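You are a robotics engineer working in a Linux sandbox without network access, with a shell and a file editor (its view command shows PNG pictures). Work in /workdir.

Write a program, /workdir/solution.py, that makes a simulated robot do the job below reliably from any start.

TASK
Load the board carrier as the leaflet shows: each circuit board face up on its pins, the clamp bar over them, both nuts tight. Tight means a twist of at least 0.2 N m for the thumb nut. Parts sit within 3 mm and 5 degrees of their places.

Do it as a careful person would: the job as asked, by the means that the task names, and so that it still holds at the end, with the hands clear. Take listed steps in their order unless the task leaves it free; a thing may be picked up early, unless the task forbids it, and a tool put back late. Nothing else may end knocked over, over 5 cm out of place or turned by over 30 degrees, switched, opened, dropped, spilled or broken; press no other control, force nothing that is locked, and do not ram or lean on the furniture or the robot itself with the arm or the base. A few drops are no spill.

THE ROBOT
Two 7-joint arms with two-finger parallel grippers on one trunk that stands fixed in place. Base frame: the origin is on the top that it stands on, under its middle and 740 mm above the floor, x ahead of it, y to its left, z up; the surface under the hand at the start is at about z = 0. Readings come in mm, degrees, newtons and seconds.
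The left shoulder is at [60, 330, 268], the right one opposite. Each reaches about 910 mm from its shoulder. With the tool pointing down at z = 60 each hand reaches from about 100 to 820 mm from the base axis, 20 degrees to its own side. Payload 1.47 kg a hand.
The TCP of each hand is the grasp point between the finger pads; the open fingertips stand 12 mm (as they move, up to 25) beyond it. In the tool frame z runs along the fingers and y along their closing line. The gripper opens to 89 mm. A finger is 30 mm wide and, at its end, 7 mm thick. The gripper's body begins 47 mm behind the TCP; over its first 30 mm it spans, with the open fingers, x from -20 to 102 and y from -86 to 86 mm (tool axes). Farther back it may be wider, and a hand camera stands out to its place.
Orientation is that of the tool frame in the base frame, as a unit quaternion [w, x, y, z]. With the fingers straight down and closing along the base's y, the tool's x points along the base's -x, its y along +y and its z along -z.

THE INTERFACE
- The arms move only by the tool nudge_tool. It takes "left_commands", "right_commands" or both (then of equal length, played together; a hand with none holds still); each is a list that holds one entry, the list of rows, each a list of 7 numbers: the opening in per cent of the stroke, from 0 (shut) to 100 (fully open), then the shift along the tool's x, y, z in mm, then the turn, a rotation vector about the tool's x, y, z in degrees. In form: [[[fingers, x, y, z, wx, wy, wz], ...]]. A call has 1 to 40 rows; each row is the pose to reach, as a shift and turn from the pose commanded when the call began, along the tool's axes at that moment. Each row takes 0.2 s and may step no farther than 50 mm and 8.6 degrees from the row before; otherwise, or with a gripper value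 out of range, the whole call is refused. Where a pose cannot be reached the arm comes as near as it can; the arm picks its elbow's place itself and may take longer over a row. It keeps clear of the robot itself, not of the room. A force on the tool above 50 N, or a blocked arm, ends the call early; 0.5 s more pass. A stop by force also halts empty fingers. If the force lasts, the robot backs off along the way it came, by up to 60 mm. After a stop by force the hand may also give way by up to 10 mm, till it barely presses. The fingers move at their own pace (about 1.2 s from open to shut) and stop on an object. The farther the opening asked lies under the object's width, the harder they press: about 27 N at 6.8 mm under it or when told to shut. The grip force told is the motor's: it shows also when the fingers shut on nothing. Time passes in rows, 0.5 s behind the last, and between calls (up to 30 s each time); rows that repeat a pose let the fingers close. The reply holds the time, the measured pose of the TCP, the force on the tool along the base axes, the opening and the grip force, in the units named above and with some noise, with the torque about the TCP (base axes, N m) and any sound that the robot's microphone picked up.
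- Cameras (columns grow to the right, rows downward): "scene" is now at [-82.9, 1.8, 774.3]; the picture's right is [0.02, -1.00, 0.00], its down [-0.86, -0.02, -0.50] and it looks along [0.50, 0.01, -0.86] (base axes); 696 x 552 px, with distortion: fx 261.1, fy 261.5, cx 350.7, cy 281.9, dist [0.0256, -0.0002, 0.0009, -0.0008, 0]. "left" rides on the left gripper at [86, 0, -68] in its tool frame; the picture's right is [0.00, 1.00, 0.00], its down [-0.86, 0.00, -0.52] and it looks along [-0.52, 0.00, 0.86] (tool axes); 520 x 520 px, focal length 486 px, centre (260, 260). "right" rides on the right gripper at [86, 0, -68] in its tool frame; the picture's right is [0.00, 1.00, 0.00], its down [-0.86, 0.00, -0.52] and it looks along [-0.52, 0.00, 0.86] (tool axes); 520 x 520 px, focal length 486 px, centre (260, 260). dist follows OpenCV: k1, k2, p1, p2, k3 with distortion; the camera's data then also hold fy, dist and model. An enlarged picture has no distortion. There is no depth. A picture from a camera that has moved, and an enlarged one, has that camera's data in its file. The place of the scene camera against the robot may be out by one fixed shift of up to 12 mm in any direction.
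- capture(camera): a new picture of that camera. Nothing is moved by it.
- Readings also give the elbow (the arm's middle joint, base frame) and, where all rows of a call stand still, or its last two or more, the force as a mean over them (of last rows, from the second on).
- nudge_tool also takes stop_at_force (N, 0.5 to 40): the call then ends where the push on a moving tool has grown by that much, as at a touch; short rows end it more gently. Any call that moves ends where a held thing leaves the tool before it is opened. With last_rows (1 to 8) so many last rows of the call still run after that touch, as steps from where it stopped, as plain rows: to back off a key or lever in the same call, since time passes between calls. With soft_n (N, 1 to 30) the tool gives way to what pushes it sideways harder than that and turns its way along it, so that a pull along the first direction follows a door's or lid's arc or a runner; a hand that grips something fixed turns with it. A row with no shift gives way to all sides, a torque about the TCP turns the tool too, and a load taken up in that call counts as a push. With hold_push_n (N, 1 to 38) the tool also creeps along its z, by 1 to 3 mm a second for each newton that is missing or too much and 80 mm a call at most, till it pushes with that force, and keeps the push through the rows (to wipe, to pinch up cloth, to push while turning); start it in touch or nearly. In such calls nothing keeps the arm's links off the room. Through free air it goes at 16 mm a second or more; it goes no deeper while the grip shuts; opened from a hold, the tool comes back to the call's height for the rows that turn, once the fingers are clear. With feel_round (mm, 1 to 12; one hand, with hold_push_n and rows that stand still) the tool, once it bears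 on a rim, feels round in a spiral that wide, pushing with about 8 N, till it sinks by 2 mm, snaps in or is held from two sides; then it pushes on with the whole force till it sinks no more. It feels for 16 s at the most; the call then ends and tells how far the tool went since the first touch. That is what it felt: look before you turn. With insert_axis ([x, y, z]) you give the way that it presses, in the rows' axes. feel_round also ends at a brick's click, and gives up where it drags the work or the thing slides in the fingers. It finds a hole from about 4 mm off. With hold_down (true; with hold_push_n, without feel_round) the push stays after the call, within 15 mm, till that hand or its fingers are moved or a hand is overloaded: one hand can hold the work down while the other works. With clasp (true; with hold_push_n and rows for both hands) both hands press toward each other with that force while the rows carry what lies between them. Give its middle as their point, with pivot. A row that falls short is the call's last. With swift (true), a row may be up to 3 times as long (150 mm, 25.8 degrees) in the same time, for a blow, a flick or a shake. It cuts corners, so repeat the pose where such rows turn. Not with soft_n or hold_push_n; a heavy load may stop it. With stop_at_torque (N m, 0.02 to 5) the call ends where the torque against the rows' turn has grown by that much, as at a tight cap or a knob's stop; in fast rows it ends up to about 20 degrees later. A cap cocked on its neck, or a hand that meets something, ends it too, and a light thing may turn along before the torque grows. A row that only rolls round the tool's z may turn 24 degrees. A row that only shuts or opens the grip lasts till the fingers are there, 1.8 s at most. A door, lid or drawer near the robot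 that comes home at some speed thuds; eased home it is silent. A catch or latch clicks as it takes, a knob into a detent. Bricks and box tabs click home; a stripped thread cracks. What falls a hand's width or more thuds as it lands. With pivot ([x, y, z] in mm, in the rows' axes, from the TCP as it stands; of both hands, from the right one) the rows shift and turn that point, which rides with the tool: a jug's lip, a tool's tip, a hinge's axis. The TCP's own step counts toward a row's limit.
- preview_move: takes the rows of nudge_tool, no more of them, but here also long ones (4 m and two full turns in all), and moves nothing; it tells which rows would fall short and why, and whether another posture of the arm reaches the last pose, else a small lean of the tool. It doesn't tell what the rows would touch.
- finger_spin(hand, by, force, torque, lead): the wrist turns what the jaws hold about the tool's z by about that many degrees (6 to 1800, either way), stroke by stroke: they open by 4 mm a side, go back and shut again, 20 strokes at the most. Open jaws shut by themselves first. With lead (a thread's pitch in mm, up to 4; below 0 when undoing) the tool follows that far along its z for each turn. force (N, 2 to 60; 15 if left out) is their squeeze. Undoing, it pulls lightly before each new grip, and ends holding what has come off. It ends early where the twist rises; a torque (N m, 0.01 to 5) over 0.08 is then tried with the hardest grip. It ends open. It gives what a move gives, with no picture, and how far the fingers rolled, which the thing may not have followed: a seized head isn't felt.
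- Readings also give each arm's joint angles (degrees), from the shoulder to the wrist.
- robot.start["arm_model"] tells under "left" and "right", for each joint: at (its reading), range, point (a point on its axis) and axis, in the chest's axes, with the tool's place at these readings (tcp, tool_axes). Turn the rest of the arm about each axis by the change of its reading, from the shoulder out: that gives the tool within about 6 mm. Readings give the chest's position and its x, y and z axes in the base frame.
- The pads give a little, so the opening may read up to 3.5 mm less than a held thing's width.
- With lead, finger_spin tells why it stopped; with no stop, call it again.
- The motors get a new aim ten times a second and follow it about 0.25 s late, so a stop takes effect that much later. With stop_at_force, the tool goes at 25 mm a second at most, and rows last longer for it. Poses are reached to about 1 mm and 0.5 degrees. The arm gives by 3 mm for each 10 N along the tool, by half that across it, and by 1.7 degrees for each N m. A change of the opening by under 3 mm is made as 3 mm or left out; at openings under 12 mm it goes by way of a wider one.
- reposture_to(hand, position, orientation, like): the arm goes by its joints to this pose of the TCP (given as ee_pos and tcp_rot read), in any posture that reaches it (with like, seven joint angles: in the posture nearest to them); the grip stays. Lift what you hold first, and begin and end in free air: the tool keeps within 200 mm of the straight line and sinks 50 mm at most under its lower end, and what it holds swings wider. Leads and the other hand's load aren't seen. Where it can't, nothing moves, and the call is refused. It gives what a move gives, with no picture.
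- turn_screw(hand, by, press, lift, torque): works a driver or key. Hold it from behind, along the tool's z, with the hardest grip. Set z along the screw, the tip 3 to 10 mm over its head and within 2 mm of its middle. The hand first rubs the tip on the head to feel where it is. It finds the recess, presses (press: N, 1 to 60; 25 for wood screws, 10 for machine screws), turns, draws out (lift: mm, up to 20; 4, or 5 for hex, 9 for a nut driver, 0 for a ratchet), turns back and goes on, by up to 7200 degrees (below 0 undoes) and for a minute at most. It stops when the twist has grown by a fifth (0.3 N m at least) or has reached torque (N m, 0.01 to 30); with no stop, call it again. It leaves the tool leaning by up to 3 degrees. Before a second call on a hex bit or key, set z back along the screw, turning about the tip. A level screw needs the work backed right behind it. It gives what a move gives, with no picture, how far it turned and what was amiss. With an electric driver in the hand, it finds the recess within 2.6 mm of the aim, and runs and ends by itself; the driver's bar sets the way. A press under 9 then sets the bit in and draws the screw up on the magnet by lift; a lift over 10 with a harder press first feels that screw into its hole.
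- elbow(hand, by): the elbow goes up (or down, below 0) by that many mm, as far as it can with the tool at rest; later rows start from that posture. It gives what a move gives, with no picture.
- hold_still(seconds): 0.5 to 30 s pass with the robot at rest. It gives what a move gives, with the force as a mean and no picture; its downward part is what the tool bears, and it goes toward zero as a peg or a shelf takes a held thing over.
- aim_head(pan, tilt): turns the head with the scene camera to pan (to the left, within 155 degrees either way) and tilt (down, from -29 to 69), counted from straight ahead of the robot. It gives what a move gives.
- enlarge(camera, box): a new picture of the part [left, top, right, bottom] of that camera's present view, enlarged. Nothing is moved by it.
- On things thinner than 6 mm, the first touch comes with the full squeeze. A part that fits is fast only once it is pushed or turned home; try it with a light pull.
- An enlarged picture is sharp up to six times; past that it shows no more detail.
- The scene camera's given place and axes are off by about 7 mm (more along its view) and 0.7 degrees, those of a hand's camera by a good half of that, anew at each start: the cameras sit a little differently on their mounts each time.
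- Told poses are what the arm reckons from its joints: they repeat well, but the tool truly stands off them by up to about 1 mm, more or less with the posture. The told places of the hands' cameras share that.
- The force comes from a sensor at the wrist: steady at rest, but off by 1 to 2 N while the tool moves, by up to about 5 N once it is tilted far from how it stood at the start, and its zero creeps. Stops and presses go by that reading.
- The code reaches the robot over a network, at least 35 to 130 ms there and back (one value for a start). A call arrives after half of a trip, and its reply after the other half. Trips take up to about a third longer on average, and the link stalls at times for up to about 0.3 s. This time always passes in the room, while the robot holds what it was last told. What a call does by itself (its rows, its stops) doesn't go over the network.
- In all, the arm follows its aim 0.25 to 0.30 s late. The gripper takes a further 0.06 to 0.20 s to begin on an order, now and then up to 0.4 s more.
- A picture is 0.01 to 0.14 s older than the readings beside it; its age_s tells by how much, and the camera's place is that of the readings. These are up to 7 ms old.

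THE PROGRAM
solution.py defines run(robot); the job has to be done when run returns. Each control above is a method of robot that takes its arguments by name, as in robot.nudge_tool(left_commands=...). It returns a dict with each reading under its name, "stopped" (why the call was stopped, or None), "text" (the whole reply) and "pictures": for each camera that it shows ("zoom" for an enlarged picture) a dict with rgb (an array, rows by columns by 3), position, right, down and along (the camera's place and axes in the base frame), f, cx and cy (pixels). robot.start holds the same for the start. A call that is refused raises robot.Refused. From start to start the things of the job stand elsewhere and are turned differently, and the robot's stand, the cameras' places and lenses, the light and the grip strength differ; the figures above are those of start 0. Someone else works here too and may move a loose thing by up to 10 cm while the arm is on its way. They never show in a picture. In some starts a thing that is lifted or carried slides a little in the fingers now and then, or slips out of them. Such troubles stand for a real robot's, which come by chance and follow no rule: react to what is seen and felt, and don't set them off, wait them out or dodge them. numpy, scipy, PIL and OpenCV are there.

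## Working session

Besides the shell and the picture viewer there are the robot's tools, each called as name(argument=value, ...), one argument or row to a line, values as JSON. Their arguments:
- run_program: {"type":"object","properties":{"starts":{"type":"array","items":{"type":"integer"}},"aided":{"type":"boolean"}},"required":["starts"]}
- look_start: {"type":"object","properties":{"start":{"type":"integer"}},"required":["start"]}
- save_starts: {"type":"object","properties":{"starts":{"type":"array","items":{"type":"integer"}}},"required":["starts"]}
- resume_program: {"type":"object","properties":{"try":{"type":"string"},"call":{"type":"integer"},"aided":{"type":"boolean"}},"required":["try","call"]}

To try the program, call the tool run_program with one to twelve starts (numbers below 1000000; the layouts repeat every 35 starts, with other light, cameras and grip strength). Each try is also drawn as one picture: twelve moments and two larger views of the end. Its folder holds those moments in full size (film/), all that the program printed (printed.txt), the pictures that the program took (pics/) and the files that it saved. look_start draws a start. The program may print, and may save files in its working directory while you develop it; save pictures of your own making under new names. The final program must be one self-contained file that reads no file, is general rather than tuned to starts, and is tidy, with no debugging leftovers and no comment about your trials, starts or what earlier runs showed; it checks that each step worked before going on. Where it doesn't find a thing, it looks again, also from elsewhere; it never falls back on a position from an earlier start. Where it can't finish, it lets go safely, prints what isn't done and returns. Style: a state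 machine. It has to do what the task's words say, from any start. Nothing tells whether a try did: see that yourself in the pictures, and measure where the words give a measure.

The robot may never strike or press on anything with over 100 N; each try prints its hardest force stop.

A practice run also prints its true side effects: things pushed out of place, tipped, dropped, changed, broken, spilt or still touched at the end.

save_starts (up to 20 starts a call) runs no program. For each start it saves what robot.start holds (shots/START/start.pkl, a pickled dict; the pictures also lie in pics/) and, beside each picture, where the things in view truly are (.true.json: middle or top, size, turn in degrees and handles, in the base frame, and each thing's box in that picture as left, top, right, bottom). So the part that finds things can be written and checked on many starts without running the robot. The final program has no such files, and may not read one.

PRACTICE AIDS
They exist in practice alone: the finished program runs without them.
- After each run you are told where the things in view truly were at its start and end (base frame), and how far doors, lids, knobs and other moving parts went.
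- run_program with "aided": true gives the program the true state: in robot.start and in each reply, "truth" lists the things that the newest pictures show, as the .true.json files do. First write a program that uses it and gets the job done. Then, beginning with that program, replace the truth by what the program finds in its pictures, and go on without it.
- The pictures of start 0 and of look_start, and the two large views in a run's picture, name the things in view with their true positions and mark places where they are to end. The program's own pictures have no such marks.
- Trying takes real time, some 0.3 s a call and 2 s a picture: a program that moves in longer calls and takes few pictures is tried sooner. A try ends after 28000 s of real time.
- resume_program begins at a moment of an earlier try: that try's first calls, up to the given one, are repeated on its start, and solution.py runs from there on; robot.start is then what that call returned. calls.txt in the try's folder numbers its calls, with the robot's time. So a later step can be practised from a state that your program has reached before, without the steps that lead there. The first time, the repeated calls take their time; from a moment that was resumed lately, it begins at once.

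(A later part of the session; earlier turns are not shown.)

```bash
cd /workdir; cat dev/p1.py dev/p2.py
```

```text
"""Load the board carrier: eight circuit boards on their pins, the clamp bar, two thumb nuts.

Things are found by matching edge models to the pictures. The scene camera gives the overview;
the hand cameras, calibrated on the carrier, guide each grasp and each fit. Arm postures are
planned against a sphere model of the robot, the leaflet and the cabinet beside the bench.
Lengths are in mm, angles in degrees, and poses are 4 x 4 matrices.
"""
from dataclasses import dataclass
from enum import Enum, auto

import cv2
import numpy as np
from scipy.ndimage import map_coordinates, maximum_filter
from scipy.spatial.transform import Rotation


# ---------------------------------------------------------------- poses

def turn(vector):
    """The rotation matrix of a rotation vector."""
    return cv2.Rodrigues(np.radians(np.asarray(vector, float)))[0]


def pose_at(x=0.0, y=0.0, z=0.0, yaw=0.0):
    pose = np.eye(4)
    pose[:3, :3], pose[:3, 3] = turn([0, 0, yaw]), (x, y, z)
    return pose


def turned(vector):
    pose = np.eye(4)
    pose[:3, :3] = turn(vector)
    return pose


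def inverse(pose):
    return np.linalg.inv(pose)


def carry(pose, points):
    return np.asarray(points, float) @ pose[:3, :3].T + pose[:3, 3]


def as_step(pose):
    """Shift and rotation vector of a pose."""
    return np.r_[pose[:3, 3], Rotation.from_matrix(pose[:3, :3]).as_rotvec(degrees=True)]


def stepped(pose, step):
    """The pose shifted, and turned about its own origin, along the base axes."""
    moved = pose.copy()
    moved[:3, 3] += step[:3]
    moved[:3, :3] = turn(step[3:]) @ pose[:3, :3]
    return moved


def raised(pose, by):
    return pose_at(z=by) @ pose


def yaw_of(pose):
    return float(np.degrees(np.arctan2(pose[1, 0], pose[0, 0])))


def tilt_of(pose):
    return float(np.degrees(np.arccos(np.clip(abs(pose[2, 2]), 0, 1))))


def level(pose, z):
    return pose_at(pose[0, 3], pose[1, 3], z, yaw_of(pose))


def apart(a, b):
    """The distance between two poses, seen from above."""
    return float(np.linalg.norm(a[:2, 3] - b[:2, 3]))


def wrap(angle):
    return (angle + 180.0) % 360.0 - 180.0


FINGERS_DOWN = turned([0, 180, 0])


# ---------------------------------------------------------------- the things of the job

PLATE_TOP, PAD_TOP, PIN_TOP, STUD_TOP, STUD_OFFSET = 11.0, 21.0, 29.5, 41.0, 146.0
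REST_TOP, BOARD_THICK, BAR_THICK, NUT_TALL = 15.0, 1.6, 12.0, 18.0
BENCH_WIDE, BENCH_NEAR, BENCH_FAR = 1150.0, 60.0, 750.0
LEAFLET_WIDE, LEAFLET_LONG, LEAFLET_DEEP, LEAFLET_TALL, LEAFLET_RISE = 420.0, 305.0, 195.0, 267.0, 60.0
BOARD_SIZES = {'narrow': (34, 72), 'large': (50, 72), 'small': (34, 50), 'square': (50, 50)}

# The leaflet's steps 2 and 3: kind of board, middle of its pad on the carrier, side of its rest.
PADS = [('narrow', -109, 43, 'left'), ('large', -39, 43, 'right'),
        ('small', 31, 32, 'left'), ('square', 101, 32, 'left'),
        ('square', -101, -32, 'right'), ('narrow', -31, -43, 'right'),
        ('large', 39, -43, 'left'), ('small', 109, -32, 'right')]

# An edge sample is a row: place, outward direction, +1 if the outside is brighter, height of the
# side wall under it, colour channel, widest search that can't mistake it, least contrast.
GREEN, REDNESS, RED = range(3)
PLACE, OUTWARD, SIGN, WALL, CHANNEL, LIMIT, CONTRAST = slice(0, 3), slice(3, 5), 5, 6, 7, 8, 9


def edges(points, outward, z, sign, channel, wall=0.0, limit=99.0, contrast=8.0):
    rows = np.zeros((len(points), 10))
    rows[:, :2], rows[:, 2], rows[:, OUTWARD] = points, z, outward
    rows[:, SIGN:] = sign, wall, channel, limit, contrast
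    return rows


def rectangle(middle, size, spacing, **look):
    rows = []
    for outward in np.array([(1, 0), (-1, 0), (0, 1), (0, -1)]):
        along = np.abs(outward[::-1])
        length = float(along @ size)
        steps = np.linspace(-1, 1, max(3, int(length / spacing))) * (length / 2 - 2.5)
        points = np.add(middle, outward * size / 2) + steps[:, None] * along
        rows.append(edges(points, outward, **look))
    return np.vstack(rows)


def circle(middle, radius, count, **look):
    angles = np.arange(count) * 2 * np.pi / count
    outward = np.c_[np.cos(angles), np.sin(angles)]
    return edges(middle + radius * outward, outward, **look)


def placed(rows, pose):
    rows = rows.copy()
    rows[:, PLACE] = carry(pose, rows[:, PLACE])
    rows[:, OUTWARD] = rows[:, OUTWARD] @ pose[:2, :2].T
    return rows


def board_edges(wide, long):
    """Outline, the rings round the two holes and the row of contacts."""
    gold = dict(z=0, sign=1, channel=REDNESS)
    count = int((wide - 8) / 3.2)
    pitch = (wide - 8.15) / count
    row = np.c_[(np.arange(count) - (count - 1) / 2) * pitch + 0.2, np.full(count, -long / 2)]
    return np.vstack([
        rectangle((0, 0.15), (wide, long - 0.3), 3.5, z=0, sign=-1, channel=REDNESS, wall=2.0),
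        circle((9.4 - wide / 2, long / 2 - 8.75), 4.45, 16, **gold),
        circle((wide / 2 - 8.95, 19.05 - long / 2), 3.5, 14, **gold),
        edges(row + (0, 9.95), (0, 1), **gold),
        edges(row + (0, 2.05), (0, -1), limit=1.3, **gold),
        edges(row + (0.3 * pitch, 6), (1, 0), limit=0.9, **gold),
        edges(row + (-0.3 * pitch, 6), (-1, 0), limit=0.9, **gold)])


@dataclass
class Shape:
    """A thing's edge model. Its frame lies in the middle of its top."""
    edges: np.ndarray
    size: tuple = (0, 0, 0)
    period: float = 360.0       # it looks the same after this turn; 0 if round
    grain: float = 1.5          # mm a pixel at which it is searched for

    def corners(self, margin=0.0):
        x, y, z = self.size
        return np.array([(i * (x / 2 + margin), j * (y / 2 + margin), -k * z)
                         for i in (-1, 1) for j in (-1, 1) for k in (0, 1)])


SHAPES = {kind: Shape(board_edges(*size), (*size, BOARD_THICK))
          for kind, size in BOARD_SIZES.items()}
SHAPES['bar'] = Shape(np.vstack(
    [rectangle((0, 0), (320, 28), 4, z=0, sign=-1, channel=GREEN)]
    + [circle((x, 0), 3.5, 16, z=0, sign=1, channel=GREEN) for x in (-STUD_OFFSET, STUD_OFFSET)]),
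    (320, 28, BAR_THICK), period=180, grain=2.5)
SHAPES['nut'] = Shape(np.vstack([
    circle((0, 0), 13.3, 40, z=0, sign=1, channel=RED, wall=12),
    circle((0, 0), 3.25, 20, z=0, sign=1, channel=RED, limit=1.3, contrast=3)]),
    (27, 27, NUT_TALL), period=0, grain=2.0)
LEAFLET = Shape(rectangle((0, LEAFLET_LONG / 2), (LEAFLET_WIDE, LEAFLET_LONG), 8,
                          z=0, sign=-1, channel=GREEN), (LEAFLET_WIDE, LEAFLET_LONG, 0))
BAR_SEAT = pose_at(z=PAD_TOP + BOARD_THICK + BAR_THICK - PLATE_TOP)


def pad_seat(index):
    """Where a board belongs, in the carrier's frame (the middle of the plate's top)."""
    _, x, y, _ = PADS[index]
    return pose_at(x, y + np.sign(y), PAD_TOP + BOARD_THICK - PLATE_TOP, 0 if y > 0 else 180)


def nut_seat(side):
    return pose_at(side * STUD_OFFSET, 0, NUT_TALL) @ BAR_SEAT


def carrier_shape(loaded=(), barred=False):
    """The carrier as it looks with boards on these pads."""
    rows = [rectangle((0, 0), (318.8, 182.8), 12, z=-1.1, sign=-1, channel=GREEN)]
    for index, (kind, x, y, _) in enumerate(PADS):
        wide, long = BOARD_SIZES[kind]
        if index in loaded:
            rows.append(placed(SHAPES[kind].edges[::3], pad_seat(index)))
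        else:
            rows.append(rectangle((x, y), (wide - 8, long - 2), 3.5, z=PAD_TOP - PLATE_TOP,
                                  sign=1, channel=GREEN, wall=PAD_TOP - PLATE_TOP))
    rows = np.vstack(rows)
    return Shape(rows[np.abs(rows[:, 1]) > 22] if barred else rows, (320, 184, PLATE_TOP), grain=3.0)


# ---------------------------------------------------------------- seeing

# How far a fit may take a thing from where it is expected: shift and turn along its level axes.
LEVEL = np.array([20, 20, 0.02, 0.01, 0.01, 20])
RESTING = np.array([20, 20, 0.7, 0.1, 0.1, 20])
SCENE = np.array([20, 20, 10, 0.7, 0.7, 20])
ANYHOW = np.array([20, 20, 8, 12, 12, 20])
BLEED = np.array([0.35, -0.35, 0.35])   # pixels by which light spreads over an edge, by channel


class View:
    """A picture, its camera's pose, and the parts of it that are hidden."""

    def __init__(self, picture, correction=np.eye(4)):
        told = np.eye(4)
        axes = np.c_[picture['right'], picture['down'], picture['along']]
        told[:3, :3], told[:3, 3] = Rotation.from_matrix(axes).as_matrix(), picture['position']
        self.told, self.camera = told, told @ correction
        self.focal = np.array([picture['f'], picture.get('fy', picture['f'])])
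        self.centre = np.array([picture['cx'], picture['cy']]) - 0.5
        self.lens = picture.get('dist')
        rgb = cv2.GaussianBlur(np.asarray(picture['rgb'], np.float32), (0, 0), 0.7)
        self.channels = [rgb[..., 1].copy(), rgb[..., 0] - 1.6 * rgb[..., 1], rgb[..., 0].copy()]
        self.clear = np.zeros(rgb.shape[:2], np.uint8)
        self.clear[3:-3, 3:-3] = 1

    def project(self, points):
        local = (points - self.camera[:3, 3]) @ self.camera[:3, :3]
        flat = local[..., :2] / np.maximum(local[..., 2:], 1.0)
        if self.lens is not None:
            k1, k2, p1, p2, k3 = self.lens
            x, y = np.moveaxis(np.clip(flat, -2.5, 2.5), -1, 0)
            r2 = x * x + y * y
            gain = 1 + k1 * r2 + k2 * r2 ** 2 + k3 * r2 ** 3
            flat = np.stack([x * gain + 2 * p1 * x * y + p2 * (r2 + 2 * x * x),
                             y * gain + p1 * (r2 + 2 * y * y) + 2 * p2 * x * y], -1)
        return flat * self.focal + self.centre

    def hide(self, corners):
        """Ignore from now on what lies behind the convex body with these corners."""
        pixels = np.clip(self.project(corners), -5000, 5000).astype(np.int32)
        cv2.fillConvexPoly(self.clear, cv2.convexHull(pixels), 0)

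    def shows(self, points):
        pixels = np.round(self.project(points)).astype(int)
        columns = np.clip(pixels[..., 0], 0, self.clear.shape[1] - 1)
        return self.clear[np.clip(pixels[..., 1], 0, self.clear.shape[0] - 1), columns] > 0

    def from_above(self, channel, points):
        """The channel's values at a grid of points, and which of them are in view."""
        pixels = self.project(points).astype(np.float32)
        rows, columns = pixels.shape[0] // 2, pixels.shape[1] // 2
        stride = np.linalg.norm(pixels[rows, columns] - pixels[rows, columns - 1])
        image = cv2.GaussianBlur(self.channels[channel], (0, 0), float(np.clip(stride / 2.5, 0.3, 6)))
        return (cv2.remap(image, pixels, None, cv2.INTER_LINEAR, borderMode=cv2.BORDER_REPLICATE),
                cv2.remap(self.clear, pixels, None, cv2.INTER_NEAREST))

    def match(self, rows, pose, reach):
        """Look for each edge sample within `reach` mm of where the pose puts it.

        Gives, for the samples in view: their places, the pixels that they move across their edge
        for each mm, how many pixels away the edge is, and whether one was there at all.
        """
        points = carry(pose, rows[:, PLACE])
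        outward = rows[:, OUTWARD] @ pose[:3, :2].T
        facing = np.einsum('ij,ij->i', self.camera[:3, 3] - points, outward) > 0
        points = points - np.outer(facing * rows[:, WALL], pose[:3, 2])
        pixels = self.project(points)
        slopes = np.stack([self.project(points + 0.1 * axis) - pixels for axis in np.eye(3)], -1) * 10
        along = np.einsum('ijk,ik->ij', slopes, np.cross(pose[:3, 2], outward))
        along /= np.linalg.norm(along, axis=1, keepdims=True) + 1e-9
        across = along[:, ::-1] * (1, -1)
        rate = np.einsum('ij,ijk->ik', across, slopes)
        scale = np.einsum('ij,ij->i', rate, outward)
        way = (np.sign(scale) * rows[:, SIGN])[:, None]
        across, rate, scale = across * way, rate * way, np.abs(scale)
        use = self.shows(points) & (rows[:, LIMIT] >= reach) & (rows[:, LIMIT] * scale > 1.6)
        rows, points, pixels, along, across, rate, scale = (
            a[use] for a in (rows, points, pixels, along, across, rate, scale))

        radius = np.clip(reach * scale, 1.5, 45)
        steps = np.arange(-2 * np.ceil(radius.max(initial=2)) - 2, 2 * np.ceil(radius.max(initial=2)) + 3) / 2
        profile = np.zeros((len(rows), len(steps)))
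        for channel, image in enumerate(self.channels):
            mine = rows[:, CHANNEL] == channel
            for aside in (-1, 0, 1) if mine.any() else ():
                at = (pixels[mine] + aside * along[mine])[:, None] + steps[:, None] * across[mine, None]
                profile[mine] += map_coordinates(image, [at[..., 1], at[..., 0]], order=1, mode='nearest') / 3
        rise, steps = profile[:, 2:] - profile[:, :-2], steps[1:-1]
        before, here, after = rise[:, :-2], rise[:, 1:-1], rise[:, 2:]
        distance = np.abs(steps[1:-1]) / radius[:, None]
        peaks = (here >= before) & (here > after) & (distance <= 1) & (here > rows[:, [CONTRAST]] / 2)
        best = np.arange(len(rows)), np.argmax(peaks * here * (1 - 0.5 * distance ** 2), axis=1)
        bend = np.minimum(before[best] - 2 * here[best] + after[best], -1e-6)
        offset = steps[1:-1][best[1]] + np.clip(0.25 * (before[best] - after[best]) / bend, -0.5, 0.5)
        return points, rate, offset + BLEED[rows[:, CHANNEL].astype(int)], peaks[best]


def motion_rates(points, rate, pivot):
    """How the edges move in the picture with a shift and a turn about the pivot."""
    return np.c_[rate, np.radians(np.cross(points - pivot, rate))]


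def robust_step(rates, offsets, spread, so_far):
    """The step that best explains the offsets, unmoved by strays and held back by `spread`."""
    step, prior = np.zeros(rates.shape[1]), 1 / np.square(spread)
    for _ in range(5):
        misses = offsets - rates @ step
        width = max(0.5, 1.5 * np.median(np.abs(misses)))
        weights = 1 / (width ** 2 + misses ** 2)
        step = np.linalg.solve((rates.T * weights) @ rates + np.diag(prior),
                               (rates.T * weights) @ offsets - prior * so_far)
    return step


def reaches(first):
    return [first] + [r for r in (9, 6, 4, 2.5, 1.8, 1.25, 0.85, 0.7) if r < first]


@dataclass
class Sighting:
    pose: np.ndarray
    score: float    # the share of the edges in view that lie where they should
    seen: float     # the share of all edges that are in view


def judge(shape, pose, views):
    good = count = 0
    for view in views:
        _, _, offsets, found = view.match(shape.edges, pose, 0.7)
        good, count = good + np.sum(found & (np.abs(offsets) < 1.5)), count + len(found)
    points = carry(pose, shape.edges[:, PLACE])
    seen = np.any([view.shows(points) for view in views], axis=0).mean()
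    return Sighting(pose, good / max(count, 1), float(seen))


def fit(shape, pose, views, spread, reach=4.0):
    """Move a pose until the shape's edges lie on those in the views."""
    total, heading = np.zeros(6), np.kron(np.eye(2), turn([0, 0, yaw_of(pose)]))
    for distance in reaches(reach):
        rates, offsets = [], []
        for view in views:
            points, rate, offset, found = view.match(shape.edges, pose, distance)
            rates.append(motion_rates(points[found], rate[found], pose[:3, 3]))
            offsets.append(offset[found])
        if sum(map(len, offsets)) < 10:
            return Sighting(pose, 0.0, 0.0)
        step = robust_step(np.vstack(rates) @ heading, np.concatenate(offsets), spread, total)
        pose, total = stepped(pose, heading @ step), total + step
    return judge(shape, pose, views)


def calibrate(shape, pose, views, spread, mount_spread, wobble):
    """Fit a thing's pose and the mounting error of the camera that took all the views.

    `wobble` is how much each view's told pose may be out besides. Gives the sighting and the
    correction, which multiplies the camera's told pose from the right.
    """
    spread = np.r_[spread, mount_spread, np.tile(wobble, len(views))]
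    total = np.zeros(len(spread))

    def correction(step):
        return stepped(np.eye(4), step)

    for distance in reaches(10.0):
        rates, offsets = [], []
        for index, view in enumerate(views):
            points, rate, offset, found = view.match(shape.edges, pose, distance)
            points, rate, axes = points[found], rate[found], view.camera[:3, :3]
            block = np.zeros((len(points), len(spread)))
            block[:, :6] = motion_rates(points, rate, pose[:3, 3])
            block[:, 6:12] = -motion_rates((points - view.camera[:3, 3]) @ axes, rate @ axes, 0)
            block[:, 12 + 6 * index:18 + 6 * index] = block[:, 6:12]
            rates.append(block)
            offsets.append(offset[found])
        if sum(map(len, offsets)) < 30:
            return Sighting(pose, 0.0, 0.0), np.eye(4)
        step = robust_step(np.vstack(rates), np.concatenate(offsets), spread, total)
        pose, total = stepped(pose, step[:6]), total + step
        for view, own in zip(views, total[12:].reshape(-1, 6)):
            view.camera = view.told @ correction(total[6:12] + own)
    return judge(shape, pose, views), correction(total[6:12])


def grid(region, z, grain):
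    """Points over the region (x from, x to, y from, y to); columns run along x, rows along y."""
    x, y = np.meshgrid(np.arange(region[0], region[1], grain), np.arange(region[2], region[3], grain))
    return np.stack([x, y, np.full(x.shape, z)], -1)


def around(pose, radius):
    x, y = pose[:2, 3]
    return x - radius, x + radius, y - radius, y + radius


def edge_directions(views, channel, points):
    """The direction of the edges at a grid of points, with a length up to 1 for strong ones."""
    total, count = np.zeros(points.shape[:2] + (2,), np.float32), 0
    for view in views:
        image, clear = view.from_above(channel, points)
        clear = cv2.erode(clear, np.ones((3, 3)))[..., None]
        slope = np.stack(np.gradient(cv2.GaussianBlur(image, (0, 0), 0.8))[::-1], -1)
        total += clear * slope / (np.linalg.norm(slope, axis=-1, keepdims=True) + 7)
        count = count + clear
    return cv2.GaussianBlur(total / np.maximum(count, 1), (0, 0), 0.8)


def guesses(shape, views, region, z, count, yaws=None):
    """The level poses in the region at which the shape's edges match the views best."""
    rows, grain = shape.edges[shape.edges[:, LIMIT] > 5], shape.grain
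    half = int(np.linalg.norm(rows[:, :2], axis=1).max() / grain) + 2
    height = z + np.mean(rows[:, 2] - rows[:, WALL] / 2)
    points = grid(np.add(region, np.array([-1, 1, -1, 1]) * half * grain), height, grain)
    channels = sorted(set(rows[:, CHANNEL].astype(int)))
    field = np.concatenate([edge_directions(views, channel, points) for channel in channels], -1)
    if yaws is None:
        yaws = np.arange(0, max(shape.period, 1), min(6.0, 190 / half))
    scores = []
    for yaw in yaws:
        spun = placed(rows, pose_at(yaw=yaw))
        cells = np.round(spun[:, :2] / grain).astype(int) + half
        template = np.zeros((2 * half + 1, 2 * half + 1, field.shape[2]), np.float32)
        for axis in (0, 1):
            layer = 2 * np.searchsorted(channels, rows[:, CHANNEL]) + axis
            np.add.at(template, (cells[:, 1], cells[:, 0], layer), spun[:, 3 + axis] * rows[:, SIGN])
        scores.append(cv2.matchTemplate(field, template, cv2.TM_CCORR) / len(rows))
    best, which = np.max(scores, axis=0), np.argmax(scores, axis=0)
    peaks = np.argwhere((best == maximum_filter(best, 11)) & (best > 0.08))
    peaks = sorted(map(tuple, peaks), key=lambda cell: -best[cell])[:count]
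    return [pose_at(*points[row + half, column + half, :2], z, yaws[which[row, column]])
            for row, column in peaks]


def search(shape, views, region, z, spread=LEVEL, count=3, yaws=None):
    """Sightings of a shape in a region, the best first."""
    starts = guesses(shape, views, region, z, count, yaws)
    if shape.period == 360:
        starts += [start @ pose_at(yaw=180) for start in starts]
    found = [fit(shape, start, views, spread, 6.0) for start in starts]
    distinct = []
    for sighting in sorted(found, key=lambda s: -s.score * min(1.0, s.seen + 0.3)):
        if all(apart(sighting.pose, other.pose) > 15 for other in distinct):
            distinct.append(sighting)
    return distinct


def find_leaflet(view, region):
    """The leaflet's pose, from the middle of its lower edge; None if it isn't seen."""
    foot = Shape(LEAFLET.edges[LEAFLET.edges[:, 1] < 45], grain=3.0)
    starts = guesses(foot, [view], region, 0.0, 8, np.arange(-135, -44, 1.5))
    found = [fit(LEAFLET, start @ turned([LEAFLET_RISE, 0, 0]), [view],
                 np.array([30, 30, 2, 1, 1, 10]), 20.0) for start in starts]
    best = max(found, key=lambda s: s.score, default=None)
    return best.pose if best and best.score > 0.55 else None


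def find_bench_edge(view):
    """The y of the bench's left edge, where the cabinet stands; None if it isn't seen."""
    points = grid((400, 720, 420, 860), 0.0, 2.0)
    image, _ = view.from_above(GREEN, points)
    fall = -np.median(np.gradient(np.log(cv2.GaussianBlur(image, (0, 0), 1.5) + 10), axis=0), axis=1)
    clear = np.flatnonzero(fall > max(0.025, 0.6 * fall.max()))
    return float(points[clear[0], 0, 1]) if len(clear) else None
```

```bash
cd /workdir; cat dev/p3.py
```

```text
# ---------------------------------------------------------------- the arms and the room

PARKED = np.array([70.0, 0.0, -60.0, 75.0, 0.0, 105.0, 0.0])
STROKE = 89.0
LEAST_ROOM = 6.0


class Setback(Exception):
    """A step didn't work."""


def tip_reach(opening):
    """How far the fingertips stand beyond the TCP."""
    return float(np.interp(opening, [0, 27, 34, 41, 50, 58, 67, 89],
                           [24.2, 25.0, 24.6, 24.1, 22.7, 21.3, 19.4, 12.3]))


def spins(axis, angles):
    return Rotation.from_rotvec(np.outer(angles, axis), degrees=True).as_matrix()


def times(matrices, vectors):
    return np.einsum('...ij,...j->...i', matrices, vectors)


class Chain:
    """The kinematics of an arm, for many postures at once."""

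    def __init__(self, model, chest):
        self.range = np.array(model['range'], float)
        self.points = np.array(model['point'], float) + chest
        self.axes = np.array([axis / np.linalg.norm(axis) for axis in np.array(model['axis'], float)])
        self.tool = np.eye(4)
        self.tool[:3, :3], self.tool[:3, 3] = np.transpose(model['tool_axes']), model['tcp'] + chest
        self.tool, self.points, self.axes = (a[0] for a in self.forward(-np.array([model['at']])))
        self.signs = np.sign(self.axes[np.arange(7), [2, 1, 2, 1, 2, 1, 2]])

    def forward(self, postures):
        """The tool's poses, and a point on each joint's axis and that axis."""
        frames, points, axes = np.tile(np.eye(4), (len(postures), 1, 1)), [], []
        for axis, point, angles in zip(self.axes, self.points, postures.T):
            points.append(frames[:, :3, :3] @ point + frames[:, :3, 3])
            axes.append(frames[:, :3, :3] @ axis)
            link = np.tile(np.eye(4), (len(postures), 1, 1))
            link[:, :3, :3] = spins(axis, angles)
            link[:, :3, 3] = point - link[:, :3, :3] @ point
            frames = frames @ link
        return frames @ self.tool, np.stack(points, 1), np.stack(axes, 1)

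    def postures(self, pose):
        """The postures that reach a pose, by stepping through the last joint's range."""
        y_axis, z_axis = np.eye(3)[1:]
        shoulder, elbow, wrist, flange = self.points[[0, 3, 4, 6]]
        upper, fore = shoulder - elbow, wrist - elbow
        last = np.arange(-156.0, 157.0, 2.0)
        hand = pose @ inverse(self.tool)
        link = hand[:3, :3] @ spins(self.axes[6], -last)
        span = times(link.transpose(0, 2, 1), shoulder - carry(hand, flange)) - (wrist - flange)
        cosine = (upper @ upper + fore @ fore - np.sum(span ** 2, 1)) / (
            2 * np.linalg.norm(upper) * np.linalg.norm(fore))
        bend = np.degrees(np.arctan2(upper[0], upper[2]) - np.arctan2(fore[0], fore[2])
                          - np.arccos(np.clip(cosine, -1, 1))) % 360
        folded = spins(y_axis, -bend) @ upper - fore
        sine = -span[:, 1] / (folded[:, 0] + 1e-9)
        roll = np.degrees(np.arcsin(np.clip(sine, -1, 1)))
        rolled = times(spins(z_axis, -roll), folded)
        pitch = wrap(np.degrees(np.arctan2(rolled[:, 0], rolled[:, 2]) - np.arctan2(span[:, 0], span[:, 2])))
        arm = link @ (spins(y_axis, bend) @ spins(z_axis, roll) @ spins(y_axis, pitch)).transpose(0, 2, 1)
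        found = np.vstack([np.c_[
            np.degrees(np.arctan2(side * arm[:, 1, 2], side * arm[:, 0, 2])),
            side * np.degrees(np.arccos(np.clip(arm[:, 2, 2], -1, 1))),
            np.degrees(np.arctan2(side * arm[:, 2, 1], -side * arm[:, 2, 0])),
            bend, roll, pitch, last * self.signs[6]] * self.signs for side in (1, -1)])
        inside = np.all((found > self.range[:, 0] + 8) & (found < self.range[:, 1] - 8), axis=1)
        return found[inside & np.tile((np.abs(cosine) < 0.97) & (np.abs(sine) < 0.9), 2)]


def gaps(balls, others):
    """For each set of balls (x, y, z, radius), its least distance from the others."""
    offsets = balls[..., :, None, :3] - others[..., None, :, :3]
    distances = np.sqrt(np.einsum('...i,...i->...', offsets, offsets))
    return (distances - balls[..., :, None, 3] - others[..., None, :, 3]).min(axis=(-1, -2))


class Room:
    """What the arms must keep off: the cabinet, the back wall, the leaflet and the camera's post."""
    POST = np.array([(20 - 90 * t, 0, 30 + 500 * t, 40) for t in np.arange(0, 1.3, 0.1)]
                    + [(-83, 0, 774, 80), (45, 0, 10, 40)])

    def __init__(self):
        self.cabinet, self.leaflet = 480.0, None

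    def clearance(self, balls):
        places, radii = balls[..., :3], balls[..., 3]
        distance = np.minimum(self.cabinet - places[..., 1], BENCH_FAR - places[..., 0])
        if self.leaflet is not None:
            face = carry(inverse(self.leaflet), places)
            behind = carry(inverse(level(self.leaflet, 0)), places)[..., 1] - LEAFLET_DEEP
            off = np.maximum.reduce([face[..., 2], behind, places[..., 2] - LEAFLET_TALL])
            beside = np.abs(face[..., 0]) - LEAFLET_WIDE / 2
            distance = np.minimum(distance, np.hypot(np.maximum(off, 0), np.maximum(beside, 0)))
        return np.minimum((distance - radii).min(axis=-1), gaps(balls, self.POST))


@dataclass
class Plan:
    cost: float
    posture: np.ndarray


class Rig:
    """The robot, with its newest readings."""

    def __init__(self, robot):
        self.robot, self.readings, self.room = robot, robot.start, Room()
        self.arms = {side: Arm(self, side) for side in ('left', 'right')}

    def call(self, control, **arguments):
        try:
            reply = getattr(self.robot, control)(**arguments)
        except self.robot.Refused as refusal:
            raise Setback(f'{control} was refused: {refusal}') from refusal
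        if 'left_ee_pos' in reply:
            self.readings = reply
        return reply

    def picture(self, camera, box=None):
        if box is None:
            return self.call('capture', camera=camera)['pictures'][camera]
        return self.call('enlarge', camera=camera, box=[int(b) for b in box])['pictures']['zoom']


class Arm:
    """One arm with its gripper and its camera."""

    def __init__(self, rig, side):
        self.rig, self.side, self.out = rig, side, 1 if side == 'left' else -1
        self.chain = Chain(rig.readings['arm_model'][side], np.array(rig.readings['chest position']))
        self.fingers, self.aim = 100.0, self.pose   # as last commanded
        self.mount = None               # the camera's mounting error, once it is calibrated
        self.load = np.zeros((0, 4))    # balls round what is held, in the tool's frame

    def reading(self, name):
        return np.array(self.rig.readings[f'{self.side}_{name}'], float)

    @property
    def other(self):
        return self.rig.arms['right' if self.side == 'left' else 'left']

    @property
    def posture(self):
        return self.reading('joint angles')

    @property
    def opening(self):
        return float(self.reading('opening'))

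    @property
    def pose(self):
        pose = np.eye(4)
        pose[:3, :3] = Rotation.from_quat(np.roll(self.reading('tcp_rot'), -1)).as_matrix()
        pose[:3, 3] = self.reading('ee_pos')
        return pose

    def body(self, postures, opening, load):
        """The tool's poses, and balls round the trunk end of the arm, its middle and the hand."""
        tools, points, axes = self.chain.forward(np.atleast_2d(postures))
        shoulder, top, elbow, wrist = (points[:, i] for i in (1, 2, 3, 4))
        plate, housing, cuff = (self.out * d * axes[:, i] for i, d in ((1, -75), (3, 78), (5, 68)))
        upper, fore = top - shoulder, axes[:, 4] * -self.out

        def balls(*pairs):
            return np.stack([np.c_[place, np.full(len(place), radius)] for place, radius in pairs], 1)

        trunk = balls(*[(shoulder - (0, 0, down), 60) for down in (0, 60, 120, 180, 240)],
                      *[(shoulder + plate + t * upper, 58) for t in (0, 0.22, 0.44)],
                      *[(shoulder + t * upper, 50) for t in (0.55, 0.78)])
        middle = balls((top, 50), (elbow, 52), (elbow + housing, 62),
                       ((elbow + housing + wrist - 240 * fore) / 2, 55),
                       *[(wrist - back * fore, 46) for back in (0, 130, 190, 250)],
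                       (wrist + cuff, 46), (wrist + 0.8 * cuff - 70 * fore, 40))
        finger, knuckle = opening / 2 + 6, 40 + 0.3 * opening
        hand = np.vstack([[(x, s * finger, z, 12) for s in (-1, 1) for x in (-7, 7) for z in (12, -8)],
                          [(0, s * (finger + 10), -28, 20) for s in (-1, 1)],
                          [(0, s * knuckle, -62, 20) for s in (-1, 1)],
                          [(3, s * 25, -75, 32) for s in (-1, 1)], [(0, s * 16, -120, 38) for s in (-1, 1)],
                          [(90, 0, -72, 26), (55, 0, -105, 16), (0, 0, -168, 42), (0, -55, -162, 14),
                           (0, 0, -210, 45), (0, 0, -250, 45)], load])
        places = hand[:, :3] @ tools[:, :3, :3].transpose(0, 2, 1) + tools[:, None, :3, 3]
        radii = np.broadcast_to(hand[:, 3:], (len(tools), len(hand), 1))
        return tools, trunk, middle, np.concatenate([places, radii], -1)

    def balls(self, posture):
        return np.vstack([part[0] for part in self.body(posture, self.opening, self.load)[1:]])

    def clearance(self, postures, opening, load, other_posture):
        """The least room that each posture leaves, and the tool's poses."""
        tools, trunk, middle, hand = self.body(postures, opening, load)
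        moving = np.concatenate([trunk[:, 5:], middle, hand], 1)
        return np.minimum.reduce([
            self.rig.room.clearance(moving), gaps(hand, trunk), gaps(moving, self.other.balls(other_posture)),
            (middle[..., 2] - middle[..., 3]).min(axis=1) - STUD_TOP]), tools

    def options(self, pose, opening, load):
        """The postures that reach a pose while the other arm is parked, and what each costs."""
        postures = self.chain.postures(pose)
        if not len(postures):
            return postures, np.zeros(0)
        room, _ = self.clearance(postures, opening, load, PARKED)
        cost = ((postures[:, 4] / 30) ** 2 + (np.maximum(50 - room, 0) / 14) ** 2
                + (np.maximum(np.abs(postures[:, [0, 2, 6]]) - (120, 100, 125), 0) ** 2).sum(1) / 400)
        return postures, np.where(room > LEAST_ROOM, cost, np.inf)

    def plan(self, poses, opening, load=np.zeros((0, 4)), near=None):
        """The best posture for the first pose from which the others are in easy reach, or None."""
        first, cost = self.options(poses[0], opening, load)
        weights = np.array([0.2, 1, 0.2, 1, 2, 1, 0.0])
        for pose in poses[1:]:
            postures, more = self.options(pose, opening, load)
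            if not len(first) or not len(postures):
                return None
            changes = np.abs(first[:, None] - postures) @ weights
            cost = cost + more[changes.argmin(axis=1)]
        if not np.isfinite(cost).any():
            return None
        change = np.abs(first - (self.posture if near is None else near))
        best = np.argmin(cost / len(poses) + change[:, :3].sum(axis=1) / 150)
        return Plan(float(cost[best] / len(poses)), first[best])

    def way_cost(self, postures):
        """What a way through these postures costs; infinite if it isn't clear."""
        path = np.vstack([np.linspace(a, b, int(np.abs(b - a).max() / 4) + 3)
                          for a, b in zip(postures, postures[1:])])
        room, tools = self.clearance(path, self.opening, self.load, self.other.posture)
        heights = tools[:, 2, 3]
        if room.min() < min(LEAST_ROOM, room[0] - 1) or heights.min() < min(heights[0], heights[-1]) - 8:
            return np.inf
        rise = heights.max() - max(heights[0], heights[-1]) if len(self.load) else 0
        return len(postures) + (max(min(35, room[0], room[-1]) - room.min(), 0) / 8) ** 2 + rise / 20

    def stop_off(self, posture, pull, height):
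        """A posture like this one, with the tool at a height and drawn toward the open middle."""
        pose = self.chain.forward(posture[None])[0][0]
        pose[:2, 3] += pull * ((350, 60 * self.out) - pose[:2, 3])
        pose[2, 3] = height
        postures, cost = self.options(pose, self.opening, self.load)
        if not np.isfinite(cost).any():
            return posture
        return postures[np.argmin(cost + np.abs(postures - posture).sum(axis=1) / 25)]

    def route(self, goal):
        """The postures by which to get to the goal."""
        start = self.posture
        if self.way_cost([start, goal]) < 3:
            return [goal]
        ends = self.chain.forward(np.array([start, goal]))[0][:, 2, 3]
        ways = [[goal]]
        for shares in ([0.5], [0.3, 0.7], [0.05, 0.5, 0.95]):
            ways += [[self.stop_off(start + t * (goal - start), pull, np.interp(t, (0, 1), ends) + lift)
                      for t in shares] + [goal] for pull in (0, 0.3, 0.7) for lift in (5, 60, 180)]
            costs = [self.way_cost([start] + way) for way in ways]
            if min(costs) < len(shares) + 5:
                break
        if not np.isfinite(min(costs)):
            raise Setback(f'the {self.side} arm has no clear way')
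        return ways[int(np.argmin(costs))]

    def go(self, goal):
        """Go by the joints to a posture."""
        for posture in self.route(goal):
            pose = self.chain.forward(posture[None])[0][0]
            reply = self.rig.call(
                'reposture_to', hand=self.side, position=pose[:3, 3].tolist(), like=posture.tolist(),
                orientation=np.roll(Rotation.from_matrix(pose[:3, :3]).as_quat(), 1).tolist())
            dbg('go', self, posture, pose, reply)
            self.aim = self.pose if reply['stopped'] else pose
            if reply['stopped']:
                raise Setback(f'the {self.side} arm was stopped: {reply["stopped"]}')

    def park(self):
        parked = self.chain.forward(PARKED[None])[0][0]
        if np.abs(self.pose - parked).max() > 20 or np.abs(self.posture - PARKED)[3:].max() > 10:
            self.go(PARKED)

    def travel(self, plan):
        """Make way with the other arm and go to a planned posture."""
        self.other.park()
        self.go(plan.posture)
        reply = self.rig.call('hold_still', seconds=0.5)
        dbg('move', self, self.aim, reply)

    def nudge(self, steps, **options):
        rows = [[self.fingers, *map(float, step)] for step in steps]
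        return self.rig.call('nudge_tool', **{f'{self.side}_commands': [rows]}, **options)

    def move(self, target, pace=20.0, **options):
        """Go straight to a pose nearby, `pace` mm a row. Gives why it stopped short, or None."""
        start = self.aim
        step = as_step(inverse(start) @ target)
        count = int(np.clip(np.ceil(max(np.linalg.norm(step[:3]) / pace, np.linalg.norm(step[3:]) / 6)), 1, 38))
        reply = self.nudge(np.outer([*np.arange(1, count + 1) / count, 1], step), **options)
        dbg('move', self, target, reply)
        self.aim = target
        if reply['stopped']:
            share = step[:3] @ (inverse(start) @ self.pose)[:3, 3] / max(step[:3] @ step[:3], 1e-6)
            self.aim = start @ stepped(np.eye(4), np.clip(share, 0, 1) * step)
        if np.linalg.norm(self.aim[:3, 3] - self.pose[:3, 3]) > 3:
            self.aim = self.pose
        return reply['stopped']

    def glide(self, target, pace=20.0):
        """Go straight to a pose nearby through free air."""
        stopped = self.move(target, pace)
        if stopped or np.linalg.norm(self.pose[:3, 3] - target[:3, 3]) > 6:
            raise Setback(f'the {self.side} hand fell short: {stopped}')

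    def set_opening(self, opening):
        self.fingers = float(np.clip(opening / STROKE * 100, 0, 100))
        reply = self.nudge(np.zeros((3, 6)))
        dbg('grip', self, opening, reply)

    def look(self):
        """A view of the hand's camera, without the fingers."""
        view = View(self.rig.picture(self.side), np.eye(4) if self.mount is None else self.mount)
        inner, tip = self.opening / 2 - 0.5, tip_reach(self.opening) + 2
        for side in (-1, 1):
            view.hide(carry(self.pose, [(x, side * (inner + y), z) for x in (-17, 17) for y, z in (
                (0, tip), (10, tip), (17, tip - 14), (22, -20), (0, -20))]))
        dbg('view', self.side, view)
        dbg('print', 'at look', as_step(inverse(self.aim) @ self.pose), (inverse(self.pose) @ view.told)[:3, 3])
        return view
```

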